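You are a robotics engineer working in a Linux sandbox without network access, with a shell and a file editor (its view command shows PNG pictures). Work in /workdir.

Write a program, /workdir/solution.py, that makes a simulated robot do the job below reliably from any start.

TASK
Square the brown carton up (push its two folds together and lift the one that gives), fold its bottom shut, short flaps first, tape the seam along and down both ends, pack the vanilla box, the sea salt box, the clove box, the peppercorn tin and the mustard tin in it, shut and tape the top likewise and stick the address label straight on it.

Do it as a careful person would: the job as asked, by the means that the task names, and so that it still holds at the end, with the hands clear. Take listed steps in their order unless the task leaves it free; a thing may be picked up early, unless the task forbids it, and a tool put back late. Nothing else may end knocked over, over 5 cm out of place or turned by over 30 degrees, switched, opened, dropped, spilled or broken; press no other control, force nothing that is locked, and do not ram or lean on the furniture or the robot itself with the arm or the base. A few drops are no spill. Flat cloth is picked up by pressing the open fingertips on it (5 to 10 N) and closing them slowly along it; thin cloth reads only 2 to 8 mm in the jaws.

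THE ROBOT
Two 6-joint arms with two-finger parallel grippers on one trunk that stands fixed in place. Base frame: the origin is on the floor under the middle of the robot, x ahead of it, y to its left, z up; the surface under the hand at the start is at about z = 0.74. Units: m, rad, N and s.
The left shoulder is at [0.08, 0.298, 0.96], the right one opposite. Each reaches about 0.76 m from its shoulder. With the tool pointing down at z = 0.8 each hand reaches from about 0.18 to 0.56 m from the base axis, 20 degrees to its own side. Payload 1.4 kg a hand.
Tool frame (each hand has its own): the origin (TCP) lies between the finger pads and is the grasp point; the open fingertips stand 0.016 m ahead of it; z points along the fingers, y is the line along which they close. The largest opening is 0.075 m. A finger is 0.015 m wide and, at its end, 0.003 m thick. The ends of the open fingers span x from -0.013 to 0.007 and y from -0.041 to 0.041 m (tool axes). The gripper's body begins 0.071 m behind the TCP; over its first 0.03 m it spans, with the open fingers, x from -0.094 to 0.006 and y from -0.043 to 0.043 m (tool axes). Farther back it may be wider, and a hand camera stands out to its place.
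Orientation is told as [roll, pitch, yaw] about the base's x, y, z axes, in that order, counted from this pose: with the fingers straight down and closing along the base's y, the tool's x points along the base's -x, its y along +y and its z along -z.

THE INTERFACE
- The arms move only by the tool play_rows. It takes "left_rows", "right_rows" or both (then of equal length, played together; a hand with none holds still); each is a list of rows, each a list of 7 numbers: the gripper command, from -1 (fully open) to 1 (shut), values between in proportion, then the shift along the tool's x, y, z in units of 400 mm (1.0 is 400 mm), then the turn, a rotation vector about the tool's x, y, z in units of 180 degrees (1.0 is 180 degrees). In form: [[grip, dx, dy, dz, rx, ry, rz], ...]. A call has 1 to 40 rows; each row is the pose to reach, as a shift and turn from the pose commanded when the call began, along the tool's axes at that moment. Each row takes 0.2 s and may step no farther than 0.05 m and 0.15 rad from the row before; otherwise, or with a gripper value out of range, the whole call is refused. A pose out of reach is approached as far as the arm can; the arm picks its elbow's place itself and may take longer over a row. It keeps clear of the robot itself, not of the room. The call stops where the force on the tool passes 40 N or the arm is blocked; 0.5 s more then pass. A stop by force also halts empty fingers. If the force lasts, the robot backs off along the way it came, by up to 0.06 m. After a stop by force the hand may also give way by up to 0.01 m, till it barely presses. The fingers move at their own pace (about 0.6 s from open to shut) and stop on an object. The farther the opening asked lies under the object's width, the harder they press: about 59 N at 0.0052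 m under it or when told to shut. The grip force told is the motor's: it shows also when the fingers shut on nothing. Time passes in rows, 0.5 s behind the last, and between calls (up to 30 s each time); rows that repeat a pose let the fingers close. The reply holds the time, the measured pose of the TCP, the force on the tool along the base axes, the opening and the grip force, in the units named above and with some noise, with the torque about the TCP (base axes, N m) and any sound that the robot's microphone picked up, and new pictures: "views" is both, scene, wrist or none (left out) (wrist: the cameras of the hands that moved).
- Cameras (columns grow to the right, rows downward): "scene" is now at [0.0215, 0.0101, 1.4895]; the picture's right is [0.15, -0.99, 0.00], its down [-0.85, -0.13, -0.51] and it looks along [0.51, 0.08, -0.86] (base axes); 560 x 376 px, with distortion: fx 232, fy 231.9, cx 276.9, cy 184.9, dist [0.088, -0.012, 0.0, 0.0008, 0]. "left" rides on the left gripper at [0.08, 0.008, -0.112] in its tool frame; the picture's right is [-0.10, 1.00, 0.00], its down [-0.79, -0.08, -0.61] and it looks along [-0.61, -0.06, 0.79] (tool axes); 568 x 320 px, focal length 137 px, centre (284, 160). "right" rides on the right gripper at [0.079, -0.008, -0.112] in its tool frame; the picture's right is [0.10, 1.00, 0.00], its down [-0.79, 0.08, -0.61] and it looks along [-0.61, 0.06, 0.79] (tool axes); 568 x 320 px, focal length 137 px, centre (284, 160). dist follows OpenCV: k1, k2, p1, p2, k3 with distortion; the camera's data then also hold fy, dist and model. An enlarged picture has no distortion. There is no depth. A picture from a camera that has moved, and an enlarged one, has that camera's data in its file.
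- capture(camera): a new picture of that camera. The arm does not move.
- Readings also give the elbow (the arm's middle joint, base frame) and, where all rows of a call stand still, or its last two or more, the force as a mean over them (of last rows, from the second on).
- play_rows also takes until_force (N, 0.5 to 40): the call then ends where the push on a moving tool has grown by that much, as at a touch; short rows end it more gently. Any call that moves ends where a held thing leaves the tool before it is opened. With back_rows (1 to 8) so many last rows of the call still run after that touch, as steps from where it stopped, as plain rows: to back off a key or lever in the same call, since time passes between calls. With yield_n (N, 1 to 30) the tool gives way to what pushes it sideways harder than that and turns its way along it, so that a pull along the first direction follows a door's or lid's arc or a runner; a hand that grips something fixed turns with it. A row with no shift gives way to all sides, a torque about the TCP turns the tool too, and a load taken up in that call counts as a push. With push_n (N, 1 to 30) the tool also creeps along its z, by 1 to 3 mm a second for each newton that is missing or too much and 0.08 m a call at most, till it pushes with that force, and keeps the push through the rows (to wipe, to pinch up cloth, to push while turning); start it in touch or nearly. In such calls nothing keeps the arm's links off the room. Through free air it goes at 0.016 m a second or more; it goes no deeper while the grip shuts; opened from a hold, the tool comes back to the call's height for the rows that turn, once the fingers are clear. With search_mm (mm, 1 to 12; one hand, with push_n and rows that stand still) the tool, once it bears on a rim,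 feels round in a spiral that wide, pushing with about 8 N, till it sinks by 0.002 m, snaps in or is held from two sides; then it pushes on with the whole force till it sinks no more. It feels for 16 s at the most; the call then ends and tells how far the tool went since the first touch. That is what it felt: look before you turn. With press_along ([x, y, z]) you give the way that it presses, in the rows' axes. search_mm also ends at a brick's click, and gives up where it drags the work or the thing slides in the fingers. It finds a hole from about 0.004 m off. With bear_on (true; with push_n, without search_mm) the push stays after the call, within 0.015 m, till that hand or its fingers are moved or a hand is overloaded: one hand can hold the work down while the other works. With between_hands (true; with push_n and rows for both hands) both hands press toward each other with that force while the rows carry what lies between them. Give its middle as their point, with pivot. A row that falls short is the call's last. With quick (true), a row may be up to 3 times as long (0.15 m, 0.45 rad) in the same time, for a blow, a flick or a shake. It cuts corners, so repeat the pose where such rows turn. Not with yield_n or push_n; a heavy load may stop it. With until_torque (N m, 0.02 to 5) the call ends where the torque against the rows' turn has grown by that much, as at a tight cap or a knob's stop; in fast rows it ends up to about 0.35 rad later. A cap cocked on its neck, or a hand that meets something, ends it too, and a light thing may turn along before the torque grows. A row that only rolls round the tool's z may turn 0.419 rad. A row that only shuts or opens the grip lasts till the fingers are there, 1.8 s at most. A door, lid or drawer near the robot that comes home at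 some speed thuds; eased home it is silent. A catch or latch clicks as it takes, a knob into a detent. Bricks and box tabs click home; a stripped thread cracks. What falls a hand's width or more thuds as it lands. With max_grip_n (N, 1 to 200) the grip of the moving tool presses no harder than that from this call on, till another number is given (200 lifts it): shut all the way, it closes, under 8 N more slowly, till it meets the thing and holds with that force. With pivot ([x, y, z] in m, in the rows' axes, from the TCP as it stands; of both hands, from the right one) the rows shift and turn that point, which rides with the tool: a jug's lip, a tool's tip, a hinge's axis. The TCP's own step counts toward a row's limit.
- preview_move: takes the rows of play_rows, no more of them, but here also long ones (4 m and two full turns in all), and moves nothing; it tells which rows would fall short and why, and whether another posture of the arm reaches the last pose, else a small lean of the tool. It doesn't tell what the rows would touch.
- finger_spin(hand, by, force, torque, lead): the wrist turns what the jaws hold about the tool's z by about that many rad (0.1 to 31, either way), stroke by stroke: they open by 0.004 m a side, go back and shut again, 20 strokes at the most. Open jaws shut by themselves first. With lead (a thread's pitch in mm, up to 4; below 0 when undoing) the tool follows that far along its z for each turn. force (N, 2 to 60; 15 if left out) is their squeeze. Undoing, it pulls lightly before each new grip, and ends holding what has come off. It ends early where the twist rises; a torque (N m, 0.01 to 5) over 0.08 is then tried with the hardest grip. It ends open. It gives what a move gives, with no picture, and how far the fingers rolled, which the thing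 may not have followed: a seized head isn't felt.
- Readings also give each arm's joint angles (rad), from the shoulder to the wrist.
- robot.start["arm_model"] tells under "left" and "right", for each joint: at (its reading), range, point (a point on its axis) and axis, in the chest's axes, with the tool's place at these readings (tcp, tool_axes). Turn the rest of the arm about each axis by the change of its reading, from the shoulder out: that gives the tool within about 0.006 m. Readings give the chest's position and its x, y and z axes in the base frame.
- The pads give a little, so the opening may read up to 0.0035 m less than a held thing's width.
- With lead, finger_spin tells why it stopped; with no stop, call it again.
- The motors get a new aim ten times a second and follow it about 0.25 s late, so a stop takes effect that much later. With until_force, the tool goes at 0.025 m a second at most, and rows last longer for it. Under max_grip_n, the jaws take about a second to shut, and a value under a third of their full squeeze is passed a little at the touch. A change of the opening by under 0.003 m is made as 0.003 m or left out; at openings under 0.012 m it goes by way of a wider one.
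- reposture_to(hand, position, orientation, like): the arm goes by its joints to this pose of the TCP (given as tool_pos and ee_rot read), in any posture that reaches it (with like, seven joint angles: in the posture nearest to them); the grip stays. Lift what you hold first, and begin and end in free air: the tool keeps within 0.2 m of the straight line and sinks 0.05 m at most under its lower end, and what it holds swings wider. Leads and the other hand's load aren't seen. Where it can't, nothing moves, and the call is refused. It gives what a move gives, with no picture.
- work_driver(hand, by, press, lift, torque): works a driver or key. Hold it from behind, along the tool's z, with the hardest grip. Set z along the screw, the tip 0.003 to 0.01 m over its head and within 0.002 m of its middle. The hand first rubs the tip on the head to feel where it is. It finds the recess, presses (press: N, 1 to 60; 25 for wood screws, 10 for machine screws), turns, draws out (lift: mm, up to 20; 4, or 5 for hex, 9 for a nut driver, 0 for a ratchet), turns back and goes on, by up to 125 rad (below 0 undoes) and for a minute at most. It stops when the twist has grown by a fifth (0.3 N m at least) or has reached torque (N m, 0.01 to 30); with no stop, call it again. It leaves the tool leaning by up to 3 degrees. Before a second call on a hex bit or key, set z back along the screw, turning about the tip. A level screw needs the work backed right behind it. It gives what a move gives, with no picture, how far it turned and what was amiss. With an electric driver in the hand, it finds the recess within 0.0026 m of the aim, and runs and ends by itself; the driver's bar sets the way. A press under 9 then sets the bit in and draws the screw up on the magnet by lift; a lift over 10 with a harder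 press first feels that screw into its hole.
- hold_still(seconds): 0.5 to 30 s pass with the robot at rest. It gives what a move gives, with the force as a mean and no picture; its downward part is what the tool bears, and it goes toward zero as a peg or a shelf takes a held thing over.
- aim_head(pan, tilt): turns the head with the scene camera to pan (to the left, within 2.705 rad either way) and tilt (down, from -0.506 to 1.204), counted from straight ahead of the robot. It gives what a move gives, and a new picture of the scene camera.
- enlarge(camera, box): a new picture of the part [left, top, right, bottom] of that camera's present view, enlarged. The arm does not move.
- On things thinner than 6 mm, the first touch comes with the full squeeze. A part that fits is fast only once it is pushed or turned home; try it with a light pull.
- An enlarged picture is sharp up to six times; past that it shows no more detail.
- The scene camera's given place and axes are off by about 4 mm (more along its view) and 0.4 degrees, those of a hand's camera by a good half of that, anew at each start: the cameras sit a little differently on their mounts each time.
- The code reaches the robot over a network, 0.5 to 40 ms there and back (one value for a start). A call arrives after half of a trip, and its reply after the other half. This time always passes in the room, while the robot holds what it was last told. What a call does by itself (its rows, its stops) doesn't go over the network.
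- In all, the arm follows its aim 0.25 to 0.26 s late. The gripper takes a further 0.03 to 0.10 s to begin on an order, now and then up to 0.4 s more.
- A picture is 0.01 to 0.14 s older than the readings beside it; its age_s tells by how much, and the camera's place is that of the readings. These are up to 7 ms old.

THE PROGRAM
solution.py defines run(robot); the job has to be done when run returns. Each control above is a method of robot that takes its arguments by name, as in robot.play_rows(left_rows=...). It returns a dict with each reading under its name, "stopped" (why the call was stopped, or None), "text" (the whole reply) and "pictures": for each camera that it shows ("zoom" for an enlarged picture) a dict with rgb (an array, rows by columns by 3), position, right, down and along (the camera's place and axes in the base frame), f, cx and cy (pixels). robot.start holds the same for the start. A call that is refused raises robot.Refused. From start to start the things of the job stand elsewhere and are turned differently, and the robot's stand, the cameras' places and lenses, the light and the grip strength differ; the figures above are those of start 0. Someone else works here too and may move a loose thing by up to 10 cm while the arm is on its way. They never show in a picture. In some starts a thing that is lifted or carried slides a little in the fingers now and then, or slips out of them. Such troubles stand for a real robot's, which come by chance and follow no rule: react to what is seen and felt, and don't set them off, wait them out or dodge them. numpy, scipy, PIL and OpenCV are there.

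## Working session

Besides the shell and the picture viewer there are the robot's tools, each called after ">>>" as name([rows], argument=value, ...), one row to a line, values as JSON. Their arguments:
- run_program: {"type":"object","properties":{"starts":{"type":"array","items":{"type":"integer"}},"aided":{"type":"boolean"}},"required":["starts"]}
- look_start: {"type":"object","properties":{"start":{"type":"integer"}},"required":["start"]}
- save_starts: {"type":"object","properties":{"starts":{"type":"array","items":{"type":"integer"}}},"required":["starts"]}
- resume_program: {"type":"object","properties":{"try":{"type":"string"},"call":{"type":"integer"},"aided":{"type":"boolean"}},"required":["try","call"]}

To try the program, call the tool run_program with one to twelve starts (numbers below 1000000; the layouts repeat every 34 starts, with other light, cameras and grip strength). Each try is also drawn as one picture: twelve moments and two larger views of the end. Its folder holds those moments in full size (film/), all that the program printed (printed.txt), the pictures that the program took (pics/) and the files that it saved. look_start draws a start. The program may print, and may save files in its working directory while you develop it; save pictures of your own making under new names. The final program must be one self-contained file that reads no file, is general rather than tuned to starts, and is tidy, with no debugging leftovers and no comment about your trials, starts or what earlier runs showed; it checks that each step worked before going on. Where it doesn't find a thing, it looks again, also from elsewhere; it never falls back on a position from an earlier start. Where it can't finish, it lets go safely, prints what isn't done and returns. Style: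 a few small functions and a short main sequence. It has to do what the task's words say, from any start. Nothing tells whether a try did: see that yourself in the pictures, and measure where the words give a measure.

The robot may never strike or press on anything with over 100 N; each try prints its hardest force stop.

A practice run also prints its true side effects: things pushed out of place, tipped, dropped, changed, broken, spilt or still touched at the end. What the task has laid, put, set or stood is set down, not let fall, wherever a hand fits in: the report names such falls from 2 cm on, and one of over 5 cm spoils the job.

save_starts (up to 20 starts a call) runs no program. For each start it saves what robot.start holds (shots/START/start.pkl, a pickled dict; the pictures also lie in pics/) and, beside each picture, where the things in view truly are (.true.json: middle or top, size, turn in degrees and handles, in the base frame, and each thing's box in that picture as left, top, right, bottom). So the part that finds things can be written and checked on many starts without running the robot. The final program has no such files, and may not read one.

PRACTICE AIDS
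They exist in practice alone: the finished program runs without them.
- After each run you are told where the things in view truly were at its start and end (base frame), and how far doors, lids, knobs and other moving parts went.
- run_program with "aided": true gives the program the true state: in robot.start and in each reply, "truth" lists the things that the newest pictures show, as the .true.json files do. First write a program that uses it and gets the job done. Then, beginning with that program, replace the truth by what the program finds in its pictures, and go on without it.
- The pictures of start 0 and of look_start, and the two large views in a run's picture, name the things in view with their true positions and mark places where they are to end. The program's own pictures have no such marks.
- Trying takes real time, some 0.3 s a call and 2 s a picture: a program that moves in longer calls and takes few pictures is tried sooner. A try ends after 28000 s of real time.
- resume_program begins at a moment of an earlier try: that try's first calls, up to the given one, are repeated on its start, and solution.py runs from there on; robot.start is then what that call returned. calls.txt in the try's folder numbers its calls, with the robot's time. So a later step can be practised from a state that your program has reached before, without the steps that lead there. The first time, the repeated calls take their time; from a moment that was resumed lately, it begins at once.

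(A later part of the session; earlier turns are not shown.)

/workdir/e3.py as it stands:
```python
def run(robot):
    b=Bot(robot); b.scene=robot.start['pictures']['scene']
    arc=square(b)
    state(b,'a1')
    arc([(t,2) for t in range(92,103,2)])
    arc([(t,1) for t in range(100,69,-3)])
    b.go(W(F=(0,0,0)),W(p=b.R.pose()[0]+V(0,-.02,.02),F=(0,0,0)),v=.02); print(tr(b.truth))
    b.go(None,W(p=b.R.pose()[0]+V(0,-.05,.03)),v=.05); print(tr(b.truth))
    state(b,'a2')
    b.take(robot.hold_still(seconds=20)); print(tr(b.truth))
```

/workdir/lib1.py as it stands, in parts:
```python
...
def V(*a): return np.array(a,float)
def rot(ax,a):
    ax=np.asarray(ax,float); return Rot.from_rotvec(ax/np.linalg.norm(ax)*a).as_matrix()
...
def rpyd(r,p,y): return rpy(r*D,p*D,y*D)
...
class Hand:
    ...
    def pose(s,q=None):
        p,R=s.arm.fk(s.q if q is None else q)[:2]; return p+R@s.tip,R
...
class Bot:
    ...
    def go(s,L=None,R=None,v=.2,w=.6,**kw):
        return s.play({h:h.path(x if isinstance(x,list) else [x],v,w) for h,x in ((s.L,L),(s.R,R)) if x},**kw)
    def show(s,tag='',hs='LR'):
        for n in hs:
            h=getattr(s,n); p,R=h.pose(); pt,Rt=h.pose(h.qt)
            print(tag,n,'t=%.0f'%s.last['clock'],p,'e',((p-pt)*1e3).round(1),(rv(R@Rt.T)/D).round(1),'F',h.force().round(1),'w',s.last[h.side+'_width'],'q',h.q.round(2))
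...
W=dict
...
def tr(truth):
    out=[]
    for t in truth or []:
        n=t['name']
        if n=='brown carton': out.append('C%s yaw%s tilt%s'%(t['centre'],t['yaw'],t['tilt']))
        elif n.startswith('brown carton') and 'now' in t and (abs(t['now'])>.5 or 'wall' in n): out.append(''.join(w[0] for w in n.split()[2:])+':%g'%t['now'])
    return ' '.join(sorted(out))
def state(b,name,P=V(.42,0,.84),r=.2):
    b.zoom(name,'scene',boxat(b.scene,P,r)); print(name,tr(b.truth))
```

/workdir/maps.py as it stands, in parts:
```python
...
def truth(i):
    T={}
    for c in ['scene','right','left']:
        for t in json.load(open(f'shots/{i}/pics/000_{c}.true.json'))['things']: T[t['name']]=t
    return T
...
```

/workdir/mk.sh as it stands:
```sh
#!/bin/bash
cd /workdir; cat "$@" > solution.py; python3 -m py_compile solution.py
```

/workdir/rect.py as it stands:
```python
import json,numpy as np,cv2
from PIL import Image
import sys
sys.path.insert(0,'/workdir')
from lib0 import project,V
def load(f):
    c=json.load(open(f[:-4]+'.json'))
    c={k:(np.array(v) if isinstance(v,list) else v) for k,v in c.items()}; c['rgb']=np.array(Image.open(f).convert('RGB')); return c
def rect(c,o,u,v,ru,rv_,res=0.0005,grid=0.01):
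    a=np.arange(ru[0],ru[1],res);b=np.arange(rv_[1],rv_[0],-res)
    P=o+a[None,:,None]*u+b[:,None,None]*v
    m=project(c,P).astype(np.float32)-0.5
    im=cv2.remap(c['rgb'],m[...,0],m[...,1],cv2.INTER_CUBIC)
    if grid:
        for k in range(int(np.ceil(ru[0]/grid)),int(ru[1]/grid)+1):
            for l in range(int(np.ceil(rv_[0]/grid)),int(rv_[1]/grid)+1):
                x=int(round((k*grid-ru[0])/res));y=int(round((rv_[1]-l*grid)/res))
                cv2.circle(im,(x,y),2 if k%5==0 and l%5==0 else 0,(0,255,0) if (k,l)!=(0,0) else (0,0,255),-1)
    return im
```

View /workdir/pics/a.png

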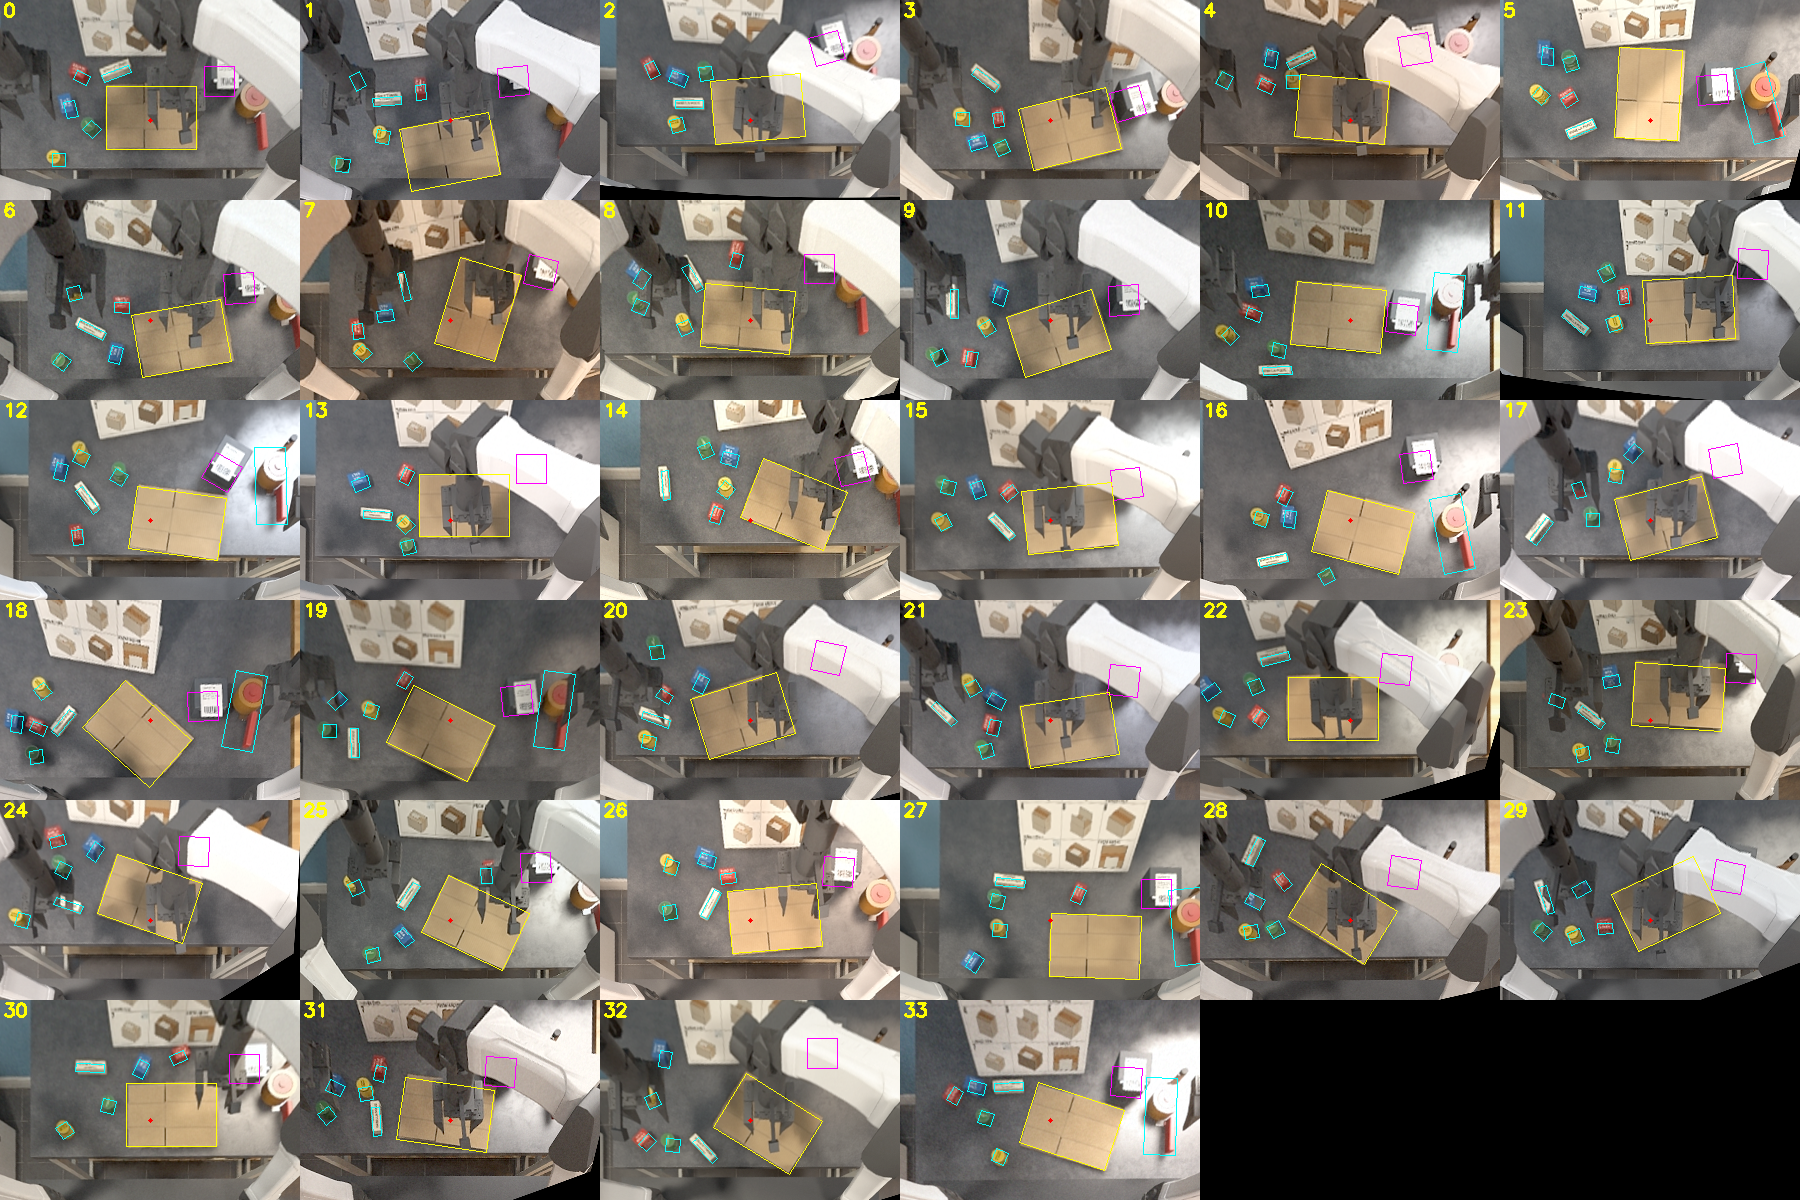

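```bash
cd /workdir
cat > s1.py <<'E'
def wall(b):
    for x in b.truth:
        if x['name'].endswith('left wall') or x['name'].endswith('right wall'): return x['now']
def square(b,x=.441,y=-.007):
    RL=rot(X,-40*D)@rpyd(0,-15,0); RR=rot(X,38*D)@rpyd(0,-15,0)
    yl=y+.105; yr=y-.255
    b.L.tip=b.R.tip=V(-.003,0,.016)
    b.go(W(p=(x+.005,yl+.012,.86),R=RL,g=1),W(p=(x+.005,yr-.014,.86),R=RR,g=1))
    b.go(W(p=(x+.005,yl+.012,.745),F=(0,0,-3)),W(p=(x+.005,yr-.014,.745),F=(0,0,-3)),v=.08); b.show()
    zl=b.L.pose()[0][2]; zr=b.R.pose()[0][2]+.003
    state(b,'a0',V(x,y-.05,.8))
    b.go(W(p=(x,yl-.003,zl),F=(0,-3,-2)),W(p=(x,yr-.014,zr),F=(0,0,0)),v=.03)
    b.go(None,W(p=(x,yr-.003,zr),F=(0,3,0)),v=.03)
    for F,z in ((8,.0),(8,.02),(16,.02),(22,.025)):
        s=z/.36
        r=b.go(W(F=(0,-F,F*s-1)),W(p=(x,yr-.003,zr+z),F=(0,F,-F*s+.5)),v=.03); print(F,z,tr(b.truth))
        if wall(b)>5: break
    b.show()
    def wp(th,F):
        f=V(x,y-.108-.152*np.cos(th*D),zr+.152*np.sin(th*D)); d=V(x,yl,zr)-f; d/=np.linalg.norm(d)
        return W(p=f,F=F*d,n=1),W(F=-F*d*Y-2*Z,n=1)
    def arc(ths):
        w=[wp(t,F) for t,F in ths]; b.go([x[1] for x in w],[x[0] for x in w]); b.show(); print(tr(b.truth))
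    arc([(11,F-3),(12,F-6),(14,9),(17,7),(20,5),(24,4)])
    arc([(t,3) for t in range(28,61,4)])
    arc([(t,3) for t in range(62,91,4)])
    return arc
E
sed -i "s/state(b,'a\([12]\)')/state(b,'a\1',V(.44,-.03,.83))/" e3.py; ./mk.sh lib1.py s1.py e3.py
```

```text
(no output)
```

>>> run_program(starts=[30], aided=true)

```text
start 30: the program ran to its end; ended at 48 s after 19 calls; force stops 0; side effects: none; picture: runs/015_start30/film.png
truly, at the start (base frame, m): brown carton middle [0.441, -0.007, 0.742], turned -90.0 degrees; vanilla box middle [0.63, 0.241, 0.753], turned 88.0 degrees; brown carton inside top [0.396, -0.007, 0.818], turned -90.0 degrees; sea salt box middle [0.624, 0.038, 0.76], turned -25.0 degrees; clove box middle [0.67, -0.112, 0.758], turned -67.0 degrees; peppercorn tin middle [0.475, 0.169, 0.76], turned 166.0 degrees; mustard tin middle [0.38, 0.342, 0.76], turned 124.0 degrees; address label middle [0.6, -0.375, 0.815], turned -90.0 degrees; brown carton back bottom flap middle [0.352, -0.157, 0.751], turned to 0.0 degrees (shut 90.0, open 0.0); brown carton back wall middle [0.441, -0.157, 0.751], turned to 178.0 degrees (shut 90.0, open 0.0); brown carton back top flap middle [0.529, -0.157, 0.751], turned to 0.0 degrees (shut 90.0, open 0.0); brown carton front bottom flap middle [0.352, -0.007, 0.742], turned to 0.0 degrees (shut 90.0, open 0.0); brown carton left bottom flap middle [0.356, 0.023, 0.748], turned to 0.0 degrees (shut 90.0, open 0.0); brown carton left wall middle [0.441, 0.023, 0.748], turned to 2.0 degrees (shut 90.0, open 0.0); brown carton left top flap middle [0.526, 0.023, 0.748], turned to 0.0 degrees (shut 90.0, open 0.0); label feeder middle [0.626, -0.375, 0.777], turned -90.0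 degrees
truly, at the end (base frame, m): brown carton middle [0.439, 0.026, 0.742], turned -91.0 degrees; vanilla box middle [0.63, 0.241, 0.753], turned 88.0 degrees; brown carton inside top [0.395, 0.026, 0.818], turned -91.0 degrees; sea salt box middle [0.624, 0.038, 0.76], turned -25.0 degrees; clove box middle [0.67, -0.112, 0.758], turned -67.0 degrees; peppercorn tin middle [0.479, 0.168, 0.76], turned 167.0 degrees; mustard tin middle [0.38, 0.342, 0.76], turned 124.0 degrees; address label middle [0.6, -0.375, 0.815], turned -90.0 degrees; brown carton left wall middle [0.44, 0.056, 0.748], turned to 2.0 degrees (shut 90.0, open 0.0); brown carton left bottom flap middle [0.355, 0.057, 0.748], turned to 0.0 degrees (shut 90.0, open 0.0); brown carton left top flap middle [0.525, 0.055, 0.748], turned to 0.0 degrees (shut 90.0, open 0.0); brown carton front bottom flap middle [0.35, 0.027, 0.742], turned to 0.0 degrees (shut 90.0, open 0.0); brown carton front top flap middle [0.528, 0.025, 0.742], turned to 0.0 degrees (shut 90.0, open 0.0); brown carton right wall middle [0.437, -0.154, 0.744], turned to 2.0 degrees (shut 90.0, open 0.0); brown carton back wall middle [0.437, -0.124, 0.751], turned to 178.0 degrees (shut 90.0, open 0.0); brown carton right bottom flap middle [0.352, -0.153, 0.744], turned to -0.0 degrees (shut 90.0, open 0.0)
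truly, parts that move: brown carton back bottom flap turns from 90 (shut) to 0 (open) degrees: 0 at the start, 0 to 0 on the way, 0 at the end; brown carton back wall turns from 90 (shut) to 0 (open) degrees: 178 at the start, 178 to 178 on the way, 178 at the end; brown carton back top flap turns from 90 (shut) to 0 (open) degrees: 0 at the start, 0 to 0 on the way, 0 at the end; brown carton front bottom flap turns from 90 (shut) to 0 (open) degrees: 0 at the start, 0 to 0 on the way, 0 at the end; brown carton left bottom flap turns from 90 (shut) to 0 (open) degrees: 0 at the start, 0 to 0 on the way, 0 at the end; brown carton left wall turns from 90 (shut) to 0 (open) degrees: 2 at the start, 2 to 2 on the way, 2 at the end; brown carton left top flap turns from 90 (shut) to 0 (open) degrees: 0 at the start, 0 to 0 on the way, 0 at the end; brown carton front top flap turns from 90 (shut) to 0 (open) degrees: 0 at the start, 0 to 0 on the way, 0 at the end
5 [ 0.4407 -0.2796  0.7427] e [-5.3 -3.6 -2.3] [-0.8  1.   0. ] F [ 1.3  1.8 -3.8] w 0.0 q [-0.24  0.78  1.85  0.39  0.89 -0.1 ]
a0 C[0.441, -0.007, 0.742] yaw-90.0 tilt0 bw:178 lw:2
8 0.0 C[0.439, 0.026, 0.742] yaw-91.0 tilt0 bw:178 lw:2
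8 0.02 C[0.439, 0.026, 0.742] yaw-91.0 tilt0 bw:178 lw:2
16 0.02 C[0.439, 0.026, 0.742] yaw-91.0 tilt0 bw:178 lw:2
22 0.025 C[0.439, 0.026, 0.742] yaw-91.0 tilt0 bw:178 lw:2
 L t=12 [0.4136 0.0191 0.8042] e [-27.3 -75.9  49.3] [-15.7  -0.7 -11.6] F [-0.1  0.   0.8] w 0.0 q [ 0.33  0.69  1.99 -0.16  0.72  0.54]
 R t=12 [ 0.4041 -0.1837  0.8036] e [-36.9  81.3  32.9] [18.6  8.2  4.9] F [-0.3  0.5  0.3] w 0.0 q [-0.11  0.71  1.91  0.5   0.59  0.01]
 L t=14 [0.4362 0.0788 0.7628] e [ -4.8 -16.2   8. ] [-2.  -0.4 -1.9] F [-0.2  0.5 -0.2] w 0.0 q [ 0.25  0.7   2.01 -0.07  0.96  0.48]
 R t=14 [ 0.4324 -0.2349  0.8097] e [-8.6 18.9  2.2] [3.2 1.5 1.6] F [-0.6 -2.1  2.2] w 0.0 q [-0.15  0.59  1.89  0.5   0.84 -0.01]
C[0.439, 0.026, 0.742] yaw-91.0 tilt0 bw:178 lw:2
 L t=16 [0.4352 0.0844 0.7593] e [ -5.8 -10.6   4.5] [-1.2  0.3 -1.4] F [ 0.3 -0.3 -1. ] w 0.0 q [ 0.24  0.7   2.01 -0.05  0.97  0.47]
 R t=16 [ 0.4345 -0.1803  0.8748] e [-6.5 10.7 -2.5] [1.7 1.5 1.3] F [-0.1 -1.2  0.9] w 0.0 q [0.   0.41 1.86 0.58 0.9  0.19]
C[0.439, 0.026, 0.742] yaw-91.0 tilt0 bw:178 lw:2
 L t=18 [0.4349 0.0847 0.759 ] e [ -6.1 -10.3   4.2] [-1.2  0.3 -1.3] F [ 0.2  0.2 -0.8] w 0.0 q [ 0.24  0.7   2.01 -0.06  0.97  0.48]
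 R t=18 [ 0.4339 -0.1081  0.8942] e [-7.1  6.9 -3.5] [0.8 1.4 1.2] F [ 0.5 -0.1 -0.1] w 0.0 q [0.2  0.38 1.84 0.5  0.99 0.41]
C[0.439, 0.026, 0.742] yaw-91.0 tilt0 bw:178 lw:2
a1 C[0.439, 0.026, 0.742] yaw-91.0 tilt0 bw:178 lw:2
 L t=20 [0.435  0.0885 0.7568] e [-6.  -6.5  2. ] [-0.5  0.4 -0.9] F [ 0.2  0.3 -0.8] w 0.0 q [ 0.24  0.7   2.01 -0.05  0.98  0.47]
 R t=20 [ 0.4352 -0.0798  0.891 ] e [-5.8  3.6 -3.3] [0.2 1.  1. ] F [ 0.8  1.1 -1.3] w 0.0 q [0.27 0.39 1.82 0.45 1.03 0.49]
C[0.439, 0.026, 0.742] yaw-91.0 tilt0 bw:178 lw:2
 L t=23 [0.4358 0.0916 0.7551] e [-5.2 -3.5  0.2] [ 0.2  0.4 -0.4] F [ 0.1  0.1 -0.6] w 0.0 q [ 0.24  0.7   2.01 -0.05  1.    0.47]
 R t=23 [ 0.4401 -0.1654  0.8876] e [-0.9  1.6 -0.9] [0.2 0.2 0.1] F [-0.4  0.3 -0.1] w 0.0 q [0.05 0.38 1.85 0.56 0.95 0.26]
C[0.439, 0.026, 0.742] yaw-91.0 tilt0 bw:178 lw:2
C[0.439, 0.026, 0.742] yaw-91.0 tilt0 bw:178 lw:2
C[0.439, 0.026, 0.742] yaw-91.0 tilt0 bw:178 lw:2
a2 C[0.439, 0.026, 0.742] yaw-91.0 tilt0 bw:178 lw:2
C[0.439, 0.026, 0.742] yaw-91.0 tilt0 bw:178 lw:2
```

```bash
cd /workdir; ls; cat lib1.py
```

```text
__pycache__
e1.py
e2.py
e3.py
e4.py
kin.py
lib0.py
lib1.py
maps.py
mk.sh
mont.py
pics
rect.py
runs
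s1.py
shots
solution.py
start0
tab.py
import numpy as np, cv2, pickle, time
from PIL import Image
from scipy.spatial.transform import Rotation as Rot
np.set_printoptions(precision=4,suppress=True,linewidth=200)
R0=np.diag([-1.,1.,-1.])
D=np.pi/180
def V(*a): return np.array(a,float)
def rot(ax,a):
    ax=np.asarray(ax,float); return Rot.from_rotvec(ax/np.linalg.norm(ax)*a).as_matrix()
def rpy(r,p,y): return Rot.from_euler('xyz',[r,p,y]).as_matrix()@R0
def rpyd(r,p,y): return rpy(r*D,p*D,y*D)
def rv(R): return Rot.from_matrix(R).as_rotvec()
IDX=[0,1,3,4,5,6]
class Arm:
    def __init__(s,start,side):
        m=start['arm_model'][side]
        s.q0=np.array(m['at'])[IDX]; s.lim=np.array(m['range'])[IDX]
        C=np.array(start['chest axes']).T; c=np.array(start['chest position'])
        s.pt=np.array(m['point'])[IDX]@C.T+c; ax=np.array(m['axis'])[IDX]@C.T
        s.ax=ax/np.linalg.norm(ax,axis=1)[:,None]
        s.tcp=C@np.array(m['tcp'])+c; s.R=Rot.from_matrix(C@np.array(m['tool_axes']).T).as_matrix()
        s.K=np.array([np.cross(np.eye(3),a) for a in s.ax]); s.K2=s.K@s.K
    def fk(s,q):
        R=np.eye(3);t=np.zeros(3);P=[];A=[]
        for i in range(6):
            P.append(R@s.pt[i]+t);A.append(R@s.ax[i])
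            d=q[i]-s.q0[i]; r=np.eye(3)+np.sin(d)*s.K[i]+(1-np.cos(d))*s.K2[i]
            t=t+R@(s.pt[i]-r@s.pt[i]);R=R@r
        return R@s.tcp+t,R@s.R,np.array(P),np.array(A)
    def ik(s,p,R,q=None,it=60,m=0.0):
        q=(s.q0 if q is None else q).copy()
        for _ in range(it):
            pp,RR,P,A=s.fk(q)
            e=np.r_[p-pp,0.2*Rot.from_matrix(R@RR.T).as_rotvec()]
            if e@e<1e-9:break
            J=np.vstack([np.cross(A,pp-P).T,0.2*A.T])
            dq=np.linalg.solve(J.T@J+1e-4*np.eye(6),J.T@e)
            q=np.clip(q+dq*min(1,0.5/np.abs(dq).max()),s.lim[:,0]+m,s.lim[:,1]-m)
        return q,np.linalg.norm(e)
    def margin(s,q): return np.minimum(q-s.lim[:,0],s.lim[:,1]-q).min()
LOG=[]
K=V(80,80,80,10,10,10)
FR=V(.008,.012,.006,.006,.005,.005)
class Hand:
    def __init__(s,bot,side):
        s.bot=bot; s.side=side; s.arm=Arm(MODEL or bot.r.start,side)
        s.q=s.read(); s.qc=s.q.copy(); s.qt=s.q.copy(); s.bias=np.zeros(6); s.dirn=np.zeros(6)
        s.grip=-1. if bot.last[side+'_width']>.07 else 1.
        s.F=np.zeros(3); s.tip=np.zeros(3); s.mass=0; s.com=np.zeros(3)
    def read(s):
        l=s.bot.last; q=np.array(l[s.side+'_joint angles'])[IDX]
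        return s.arm.ik(np.array(l[s.side+'_tool_pos']),rpy(*l[s.side+'_ee_rot']),q,it=3)[0]
    def pose(s,q=None):
        p,R=s.arm.fk(s.q if q is None else q)[:2]; return p+R@s.tip,R
    def jac(s,q,off):
        p,R,P,A=s.arm.fk(q); return np.cross(A,p+R@off-P).T
    def sag(s,q): return s.jac(q,s.com).T@V(0,0,9.81*s.mass)/K
    def force(s):
        J=s.jac(s.q,s.tip).T/K[:,None]/FR[:,None]
        return np.linalg.lstsq(J,(s.qc-s.q-s.sag(s.q))/FR,rcond=None)[0]
    def path(s,wps,v,w):
        q=s.qt; p,R=s.pose(q); g=s.grip; F=s.F; out=[]; dirn=s.dirn
        for wp in wps:
            p1=np.array(wp.get('p',p),float); R1=wp.get('R',R); g1=wp.get('g',g); F1=np.array(wp.get('F',F),float)
            d=rv(R1@R.T); n=wp.get('n') or max(1,int(np.ceil(max(np.linalg.norm(p1-p)/(v*.2),np.linalg.norm(d)/(w*.2),np.linalg.norm(F1-F)/3))))
            for k in range(1,n+1):
                Rk=Rot.from_rotvec(d*k/n).as_matrix()@R; pk=p+(p1-p)*k/n
                q1,e=s.arm.ik(pk-Rk@s.tip,Rk,q,m=.02)
                if e>.002: raise RuntimeError('unreachable %s %s %.3f %s'%(s.side,pk,e,q1))
                dirn=np.clip(dirn+(q1-q)/.006,-1,1); q=q1; Fk=F+(F1-F)*k/n
                out.append((q,q+s.sag(q)+s.jac(q,s.tip).T@Fk/K+s.bias+FF*FR*dirn,g1,Fk,dirn))
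            p,R,g,F=p1,R1,g1,F1
        return out
FF=.7
MODEL=None
class Bot:
    def __init__(s,robot):
        s.r=robot; s.last=dict(robot.start); s.L=Hand(s,'left'); s.R=Hand(s,'right'); s.truth=s.last.get('truth')
    def take(s,r):
        s.last.update(r); s.truth=r.get('truth')
        for h in (s.L,s.R): h.q=h.read()
        return r
    def play(s,P,**kw):
        n=max(len(x) for x in P.values())
        P={h:x+[x[-1]]*(n-len(x)) for h,x in P.items()}
        i=0
        while i<n:
            j=min(n,i+40); rows={}
            for h in P:
                p0,R0_=h.arm.fk(h.qc)[:2]; rows[h]=[]
                for k in range(i,j):
                    p,R=h.arm.fk(np.clip(P[h][k][1],h.arm.lim[:,0]+.01,h.arm.lim[:,1]-.01))[:2]
                    row=[float(P[h][k][2]),*map(float,R0_.T@(p-p0)/.4),*map(float,rv(R0_.T@R)/np.pi)]
                    if k>i and (max(map(abs,row[1:4]))>.98 or np.linalg.norm(row[4:])>.9): j=k;break
                    rows[h].append(row)
            r=s.take(s.r.play_rows(**{h.side+'_rows':rows[h][:j-i] for h in P},**kw))
            for h in P:
                h.qt,qc,h.grip,h.F,h.dirn=P[h][j-1]; h.qc=np.clip(qc,h.arm.lim[:,0]+.01,h.arm.lim[:,1]-.01)
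            LOG.append(({h.side:(h.qt,h.qc,h.q,h.dirn,h.F,h.mass) for h in P},{k:v for k,v in r.items() if k!='pictures'})); pickle.dump(LOG,open('log.pkl','wb'))
            if r['stopped']:
                print('STOPPED',r['stopped'])
                for h in P: h.qc=h.q.copy(); h.qt=h.q.copy(); h.F=np.zeros(3)
                break
            i=j
        return r
    def go(s,L=None,R=None,v=.2,w=.6,**kw):
        return s.play({h:h.path(x if isinstance(x,list) else [x],v,w) for h,x in ((s.L,L),(s.R,R)) if x},**kw)
    def show(s,tag='',hs='LR'):
        for n in hs:
            h=getattr(s,n); p,R=h.pose(); pt,Rt=h.pose(h.qt)
            print(tag,n,'t=%.0f'%s.last['clock'],p,'e',((p-pt)*1e3).round(1),(rv(R@Rt.T)/D).round(1),'F',h.force().round(1),'w',s.last[h.side+'_width'],'q',h.q.round(2))
    def zoom(s,name,cam,box):
        r=s.r.enlarge(camera=cam,box=[int(b) for b in box]); p=r['pictures']['zoom']
        Image.fromarray(p['rgb']).save(name+'.png'); s.truth=r.get('truth'); return p
    def cap(s,name,cam):
        r=s.r.capture(camera=cam); p=r['pictures'][cam]
        Image.fromarray(p['rgb']).save(name+'.png'); s.truth=r.get('truth'); return p
W=dict
X,Y,Z=np.eye(3)
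def project(c,P):
    P=np.asarray(P,float)-c['position']; z=P@c['along']; x=P@c['right']/z; y=P@c['down']/z
    if c.get('dist') is not None:
        k1,k2,p1,p2,k3=c['dist']; r=x*x+y*y; g=1+r*(k1+r*(k2+r*k3))
        x,y=x*g+2*p1*x*y+p2*(r+2*x*x),y*g+p1*(r+2*y*y)+2*p2*x*y
    return np.stack([c['cx']+c['f']*x,c['cy']+c.get('fy',c['f'])*y],-1)
def boxat(c,P,r):
    u=project(c,P); k=c['f']*r/((np.asarray(P)-c['position'])@c['along']); H,W=c['rgb'].shape[:2]
    return [max(0,u[0]-k*W/H),max(0,u[1]-k),min(W,u[0]+k*W/H),min(H,u[1]+k)]
def at(p,R,off): return (np.asarray(p,float)-R@np.asarray(off,float),R)
def tr(truth):
    out=[]
    for t in truth or []:
        n=t['name']
        if n=='brown carton': out.append('C%s yaw%s tilt%s'%(t['centre'],t['yaw'],t['tilt']))
        elif n.startswith('brown carton') and 'now' in t and (abs(t['now'])>.5 or 'wall' in n): out.append(''.join(w[0] for w in n.split()[2:])+':%g'%t['now'])
    return ' '.join(sorted(out))
def state(b,name,P=V(.42,0,.84),r=.2):
    b.zoom(name,'scene',boxat(b.scene,P,r)); print(name,tr(b.truth))
```

```bash
cd /workdir; cat s1.py e3.py; ls runs; cat runs/015*/printed.txt | cut -c1-220 | head -80
```

```text
def wall(b):
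    for x in b.truth:
        if x['name'].endswith('left wall') or x['name'].endswith('right wall'): return x['now']
def square(b,x=.441,y=-.007):
    RL=rot(X,-40*D)@rpyd(0,-15,0); RR=rot(X,38*D)@rpyd(0,-15,0)
    yl=y+.105; yr=y-.255
    b.L.tip=b.R.tip=V(-.003,0,.016)
    b.go(W(p=(x+.005,yl+.012,.86),R=RL,g=1),W(p=(x+.005,yr-.014,.86),R=RR,g=1))
    b.go(W(p=(x+.005,yl+.012,.745),F=(0,0,-3)),W(p=(x+.005,yr-.014,.745),F=(0,0,-3)),v=.08); b.show()
    zl=b.L.pose()[0][2]; zr=b.R.pose()[0][2]+.003
    state(b,'a0',V(x,y-.05,.8))
    b.go(W(p=(x,yl-.003,zl),F=(0,-3,-2)),W(p=(x,yr-.014,zr),F=(0,0,0)),v=.03)
    b.go(None,W(p=(x,yr-.003,zr),F=(0,3,0)),v=.03)
    for F,z in ((8,.0),(8,.02),(16,.02),(22,.025)):
        s=z/.36
        r=b.go(W(F=(0,-F,F*s-1)),W(p=(x,yr-.003,zr+z),F=(0,F,-F*s+.5)),v=.03); print(F,z,tr(b.truth))
        if wall(b)>5: break
    b.show()
    def wp(th,F):
        f=V(x,y-.108-.152*np.cos(th*D),zr+.152*np.sin(th*D)); d=V(x,yl,zr)-f; d/=np.linalg.norm(d)
        return W(p=f,F=F*d,n=1),W(F=-F*d*Y-2*Z,n=1)
    def arc(ths):
        w=[wp(t,F) for t,F in ths]; b.go([x[1] for x in w],[x[0] for x in w]); b.show(); print(tr(b.truth))
    arc([(11,F-3),(12,F-6),(14,9),(17,7),(20,5),(24,4)])
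    arc([(t,3) for t in range(28,61,4)])
    arc([(t,3) for t in range(62,91,4)])
    return arc
def run(robot):
    b=Bot(robot); b.scene=robot.start['pictures']['scene']
    arc=square(b)
    state(b,'a1',V(.44,-.03,.83))
    arc([(t,2) for t in range(92,103,2)])
    arc([(t,1) for t in range(100,69,-3)])
    b.go(W(F=(0,0,0)),W(p=b.R.pose()[0]+V(0,-.02,.02),F=(0,0,0)),v=.02); print(tr(b.truth))
    b.go(None,W(p=b.R.pose()[0]+V(0,-.05,.03)),v=.05); print(tr(b.truth))
    state(b,'a2',V(.44,-.03,.83))
    b.take(robot.hold_still(seconds=20)); print(tr(b.truth))
002_start1
004_start5
005_start5
006_start5
007_start0
008_start5
009_start0
010_start0
011_start0
012_start0
013_start0
014_start0
015_start30
 L t=5 [0.4459 0.1047 0.7548] e [-0.1 -5.3  9.8] [-1.2 -0.7 -0.9] F [ 1.1 -2.2 -6.3] w 0.0 q [ 0.19  0.72  1.99 -0.04  0.95  0.42]
 R t=5 [ 0.4407 -0.2796  0.7427] e [-5.3 -3.6 -2.3] [-0.8  1.   0. ] F [ 1.3  1.8 -3.8] w 0.0 q [-0.24  0.78  1.85  0.39  0.89 -0.1 ]
a0 C[0.441, -0.007, 0.742] yaw-90.0 tilt0 bw:178 lw:2
8 0.0 C[0.439, 0.026, 0.742] yaw-91.0 tilt0 bw:178 lw:2
8 0.02 C[0.439, 0.026, 0.742] yaw-91.0 tilt0 bw:178 lw:2
16 0.02 C[0.439, 0.026, 0.742] yaw-91.0 tilt0 bw:178 lw:2
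22 0.025 C[0.439, 0.026, 0.742] yaw-91.0 tilt0 bw:178 lw:2
 L t=12 [0.4136 0.0191 0.8042] e [-27.3 -75.9  49.3] [-15.7  -0.7 -11.6] F [-0.1  0.   0.8] w 0.0 q [ 0.33  0.69  1.99 -0.16  0.72  0.54]
 R t=12 [ 0.4041 -0.1837  0.8036] e [-36.9  81.3  32.9] [18.6  8.2  4.9] F [-0.3  0.5  0.3] w 0.0 q [-0.11  0.71  1.91  0.5   0.59  0.01]
 L t=14 [0.4362 0.0788 0.7628] e [ -4.8 -16.2   8. ] [-2.  -0.4 -1.9] F [-0.2  0.5 -0.2] w 0.0 q [ 0.25  0.7   2.01 -0.07  0.96  0.48]
 R t=14 [ 0.4324 -0.2349  0.8097] e [-8.6 18.9  2.2] [3.2 1.5 1.6] F [-0.6 -2.1  2.2] w 0.0 q [-0.15  0.59  1.89  0.5   0.84 -0.01]
C[0.439, 0.026, 0.742] yaw-91.0 tilt0 bw:178 lw:2
 L t=16 [0.4352 0.0844 0.7593] e [ -5.8 -10.6   4.5] [-1.2  0.3 -1.4] F [ 0.3 -0.3 -1. ] w 0.0 q [ 0.24  0.7   2.01 -0.05  0.97  0.47]
 R t=16 [ 0.4345 -0.1803  0.8748] e [-6.5 10.7 -2.5] [1.7 1.5 1.3] F [-0.1 -1.2  0.9] w 0.0 q [0.   0.41 1.86 0.58 0.9  0.19]
C[0.439, 0.026, 0.742] yaw-91.0 tilt0 bw:178 lw:2
 L t=18 [0.4349 0.0847 0.759 ] e [ -6.1 -10.3   4.2] [-1.2  0.3 -1.3] F [ 0.2  0.2 -0.8] w 0.0 q [ 0.24  0.7   2.01 -0.06  0.97  0.48]
 R t=18 [ 0.4339 -0.1081  0.8942] e [-7.1  6.9 -3.5] [0.8 1.4 1.2] F [ 0.5 -0.1 -0.1] w 0.0 q [0.2  0.38 1.84 0.5  0.99 0.41]
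C[0.439, 0.026, 0.742] yaw-91.0 tilt0 bw:178 lw:2
a1 C[0.439, 0.026, 0.742] yaw-91.0 tilt0 bw:178 lw:2
 L t=20 [0.435  0.0885 0.7568] e [-6.  -6.5  2. ] [-0.5  0.4 -0.9] F [ 0.2  0.3 -0.8] w 0.0 q [ 0.24  0.7   2.01 -0.05  0.98  0.47]
 R t=20 [ 0.4352 -0.0798  0.891 ] e [-5.8  3.6 -3.3] [0.2 1.  1. ] F [ 0.8  1.1 -1.3] w 0.0 q [0.27 0.39 1.82 0.45 1.03 0.49]
C[0.439, 0.026, 0.742] yaw-91.0 tilt0 bw:178 lw:2
 L t=23 [0.4358 0.0916 0.7551] e [-5.2 -3.5  0.2] [ 0.2  0.4 -0.4] F [ 0.1  0.1 -0.6] w 0.0 q [ 0.24  0.7   2.01 -0.05  1.    0.47]
 R t=23 [ 0.4401 -0.1654  0.8876] e [-0.9  1.6 -0.9] [0.2 0.2 0.1] F [-0.4  0.3 -0.1] w 0.0 q [0.05 0.38 1.85 0.56 0.95 0.26]
C[0.439, 0.026, 0.742] yaw-91.0 tilt0 bw:178 lw:2
C[0.439, 0.026, 0.742] yaw-91.0 tilt0 bw:178 lw:2
C[0.439, 0.026, 0.742] yaw-91.0 tilt0 bw:178 lw:2
a2 C[0.439, 0.026, 0.742] yaw-91.0 tilt0 bw:178 lw:2
C[0.439, 0.026, 0.742] yaw-91.0 tilt0 bw:178 lw:2
```

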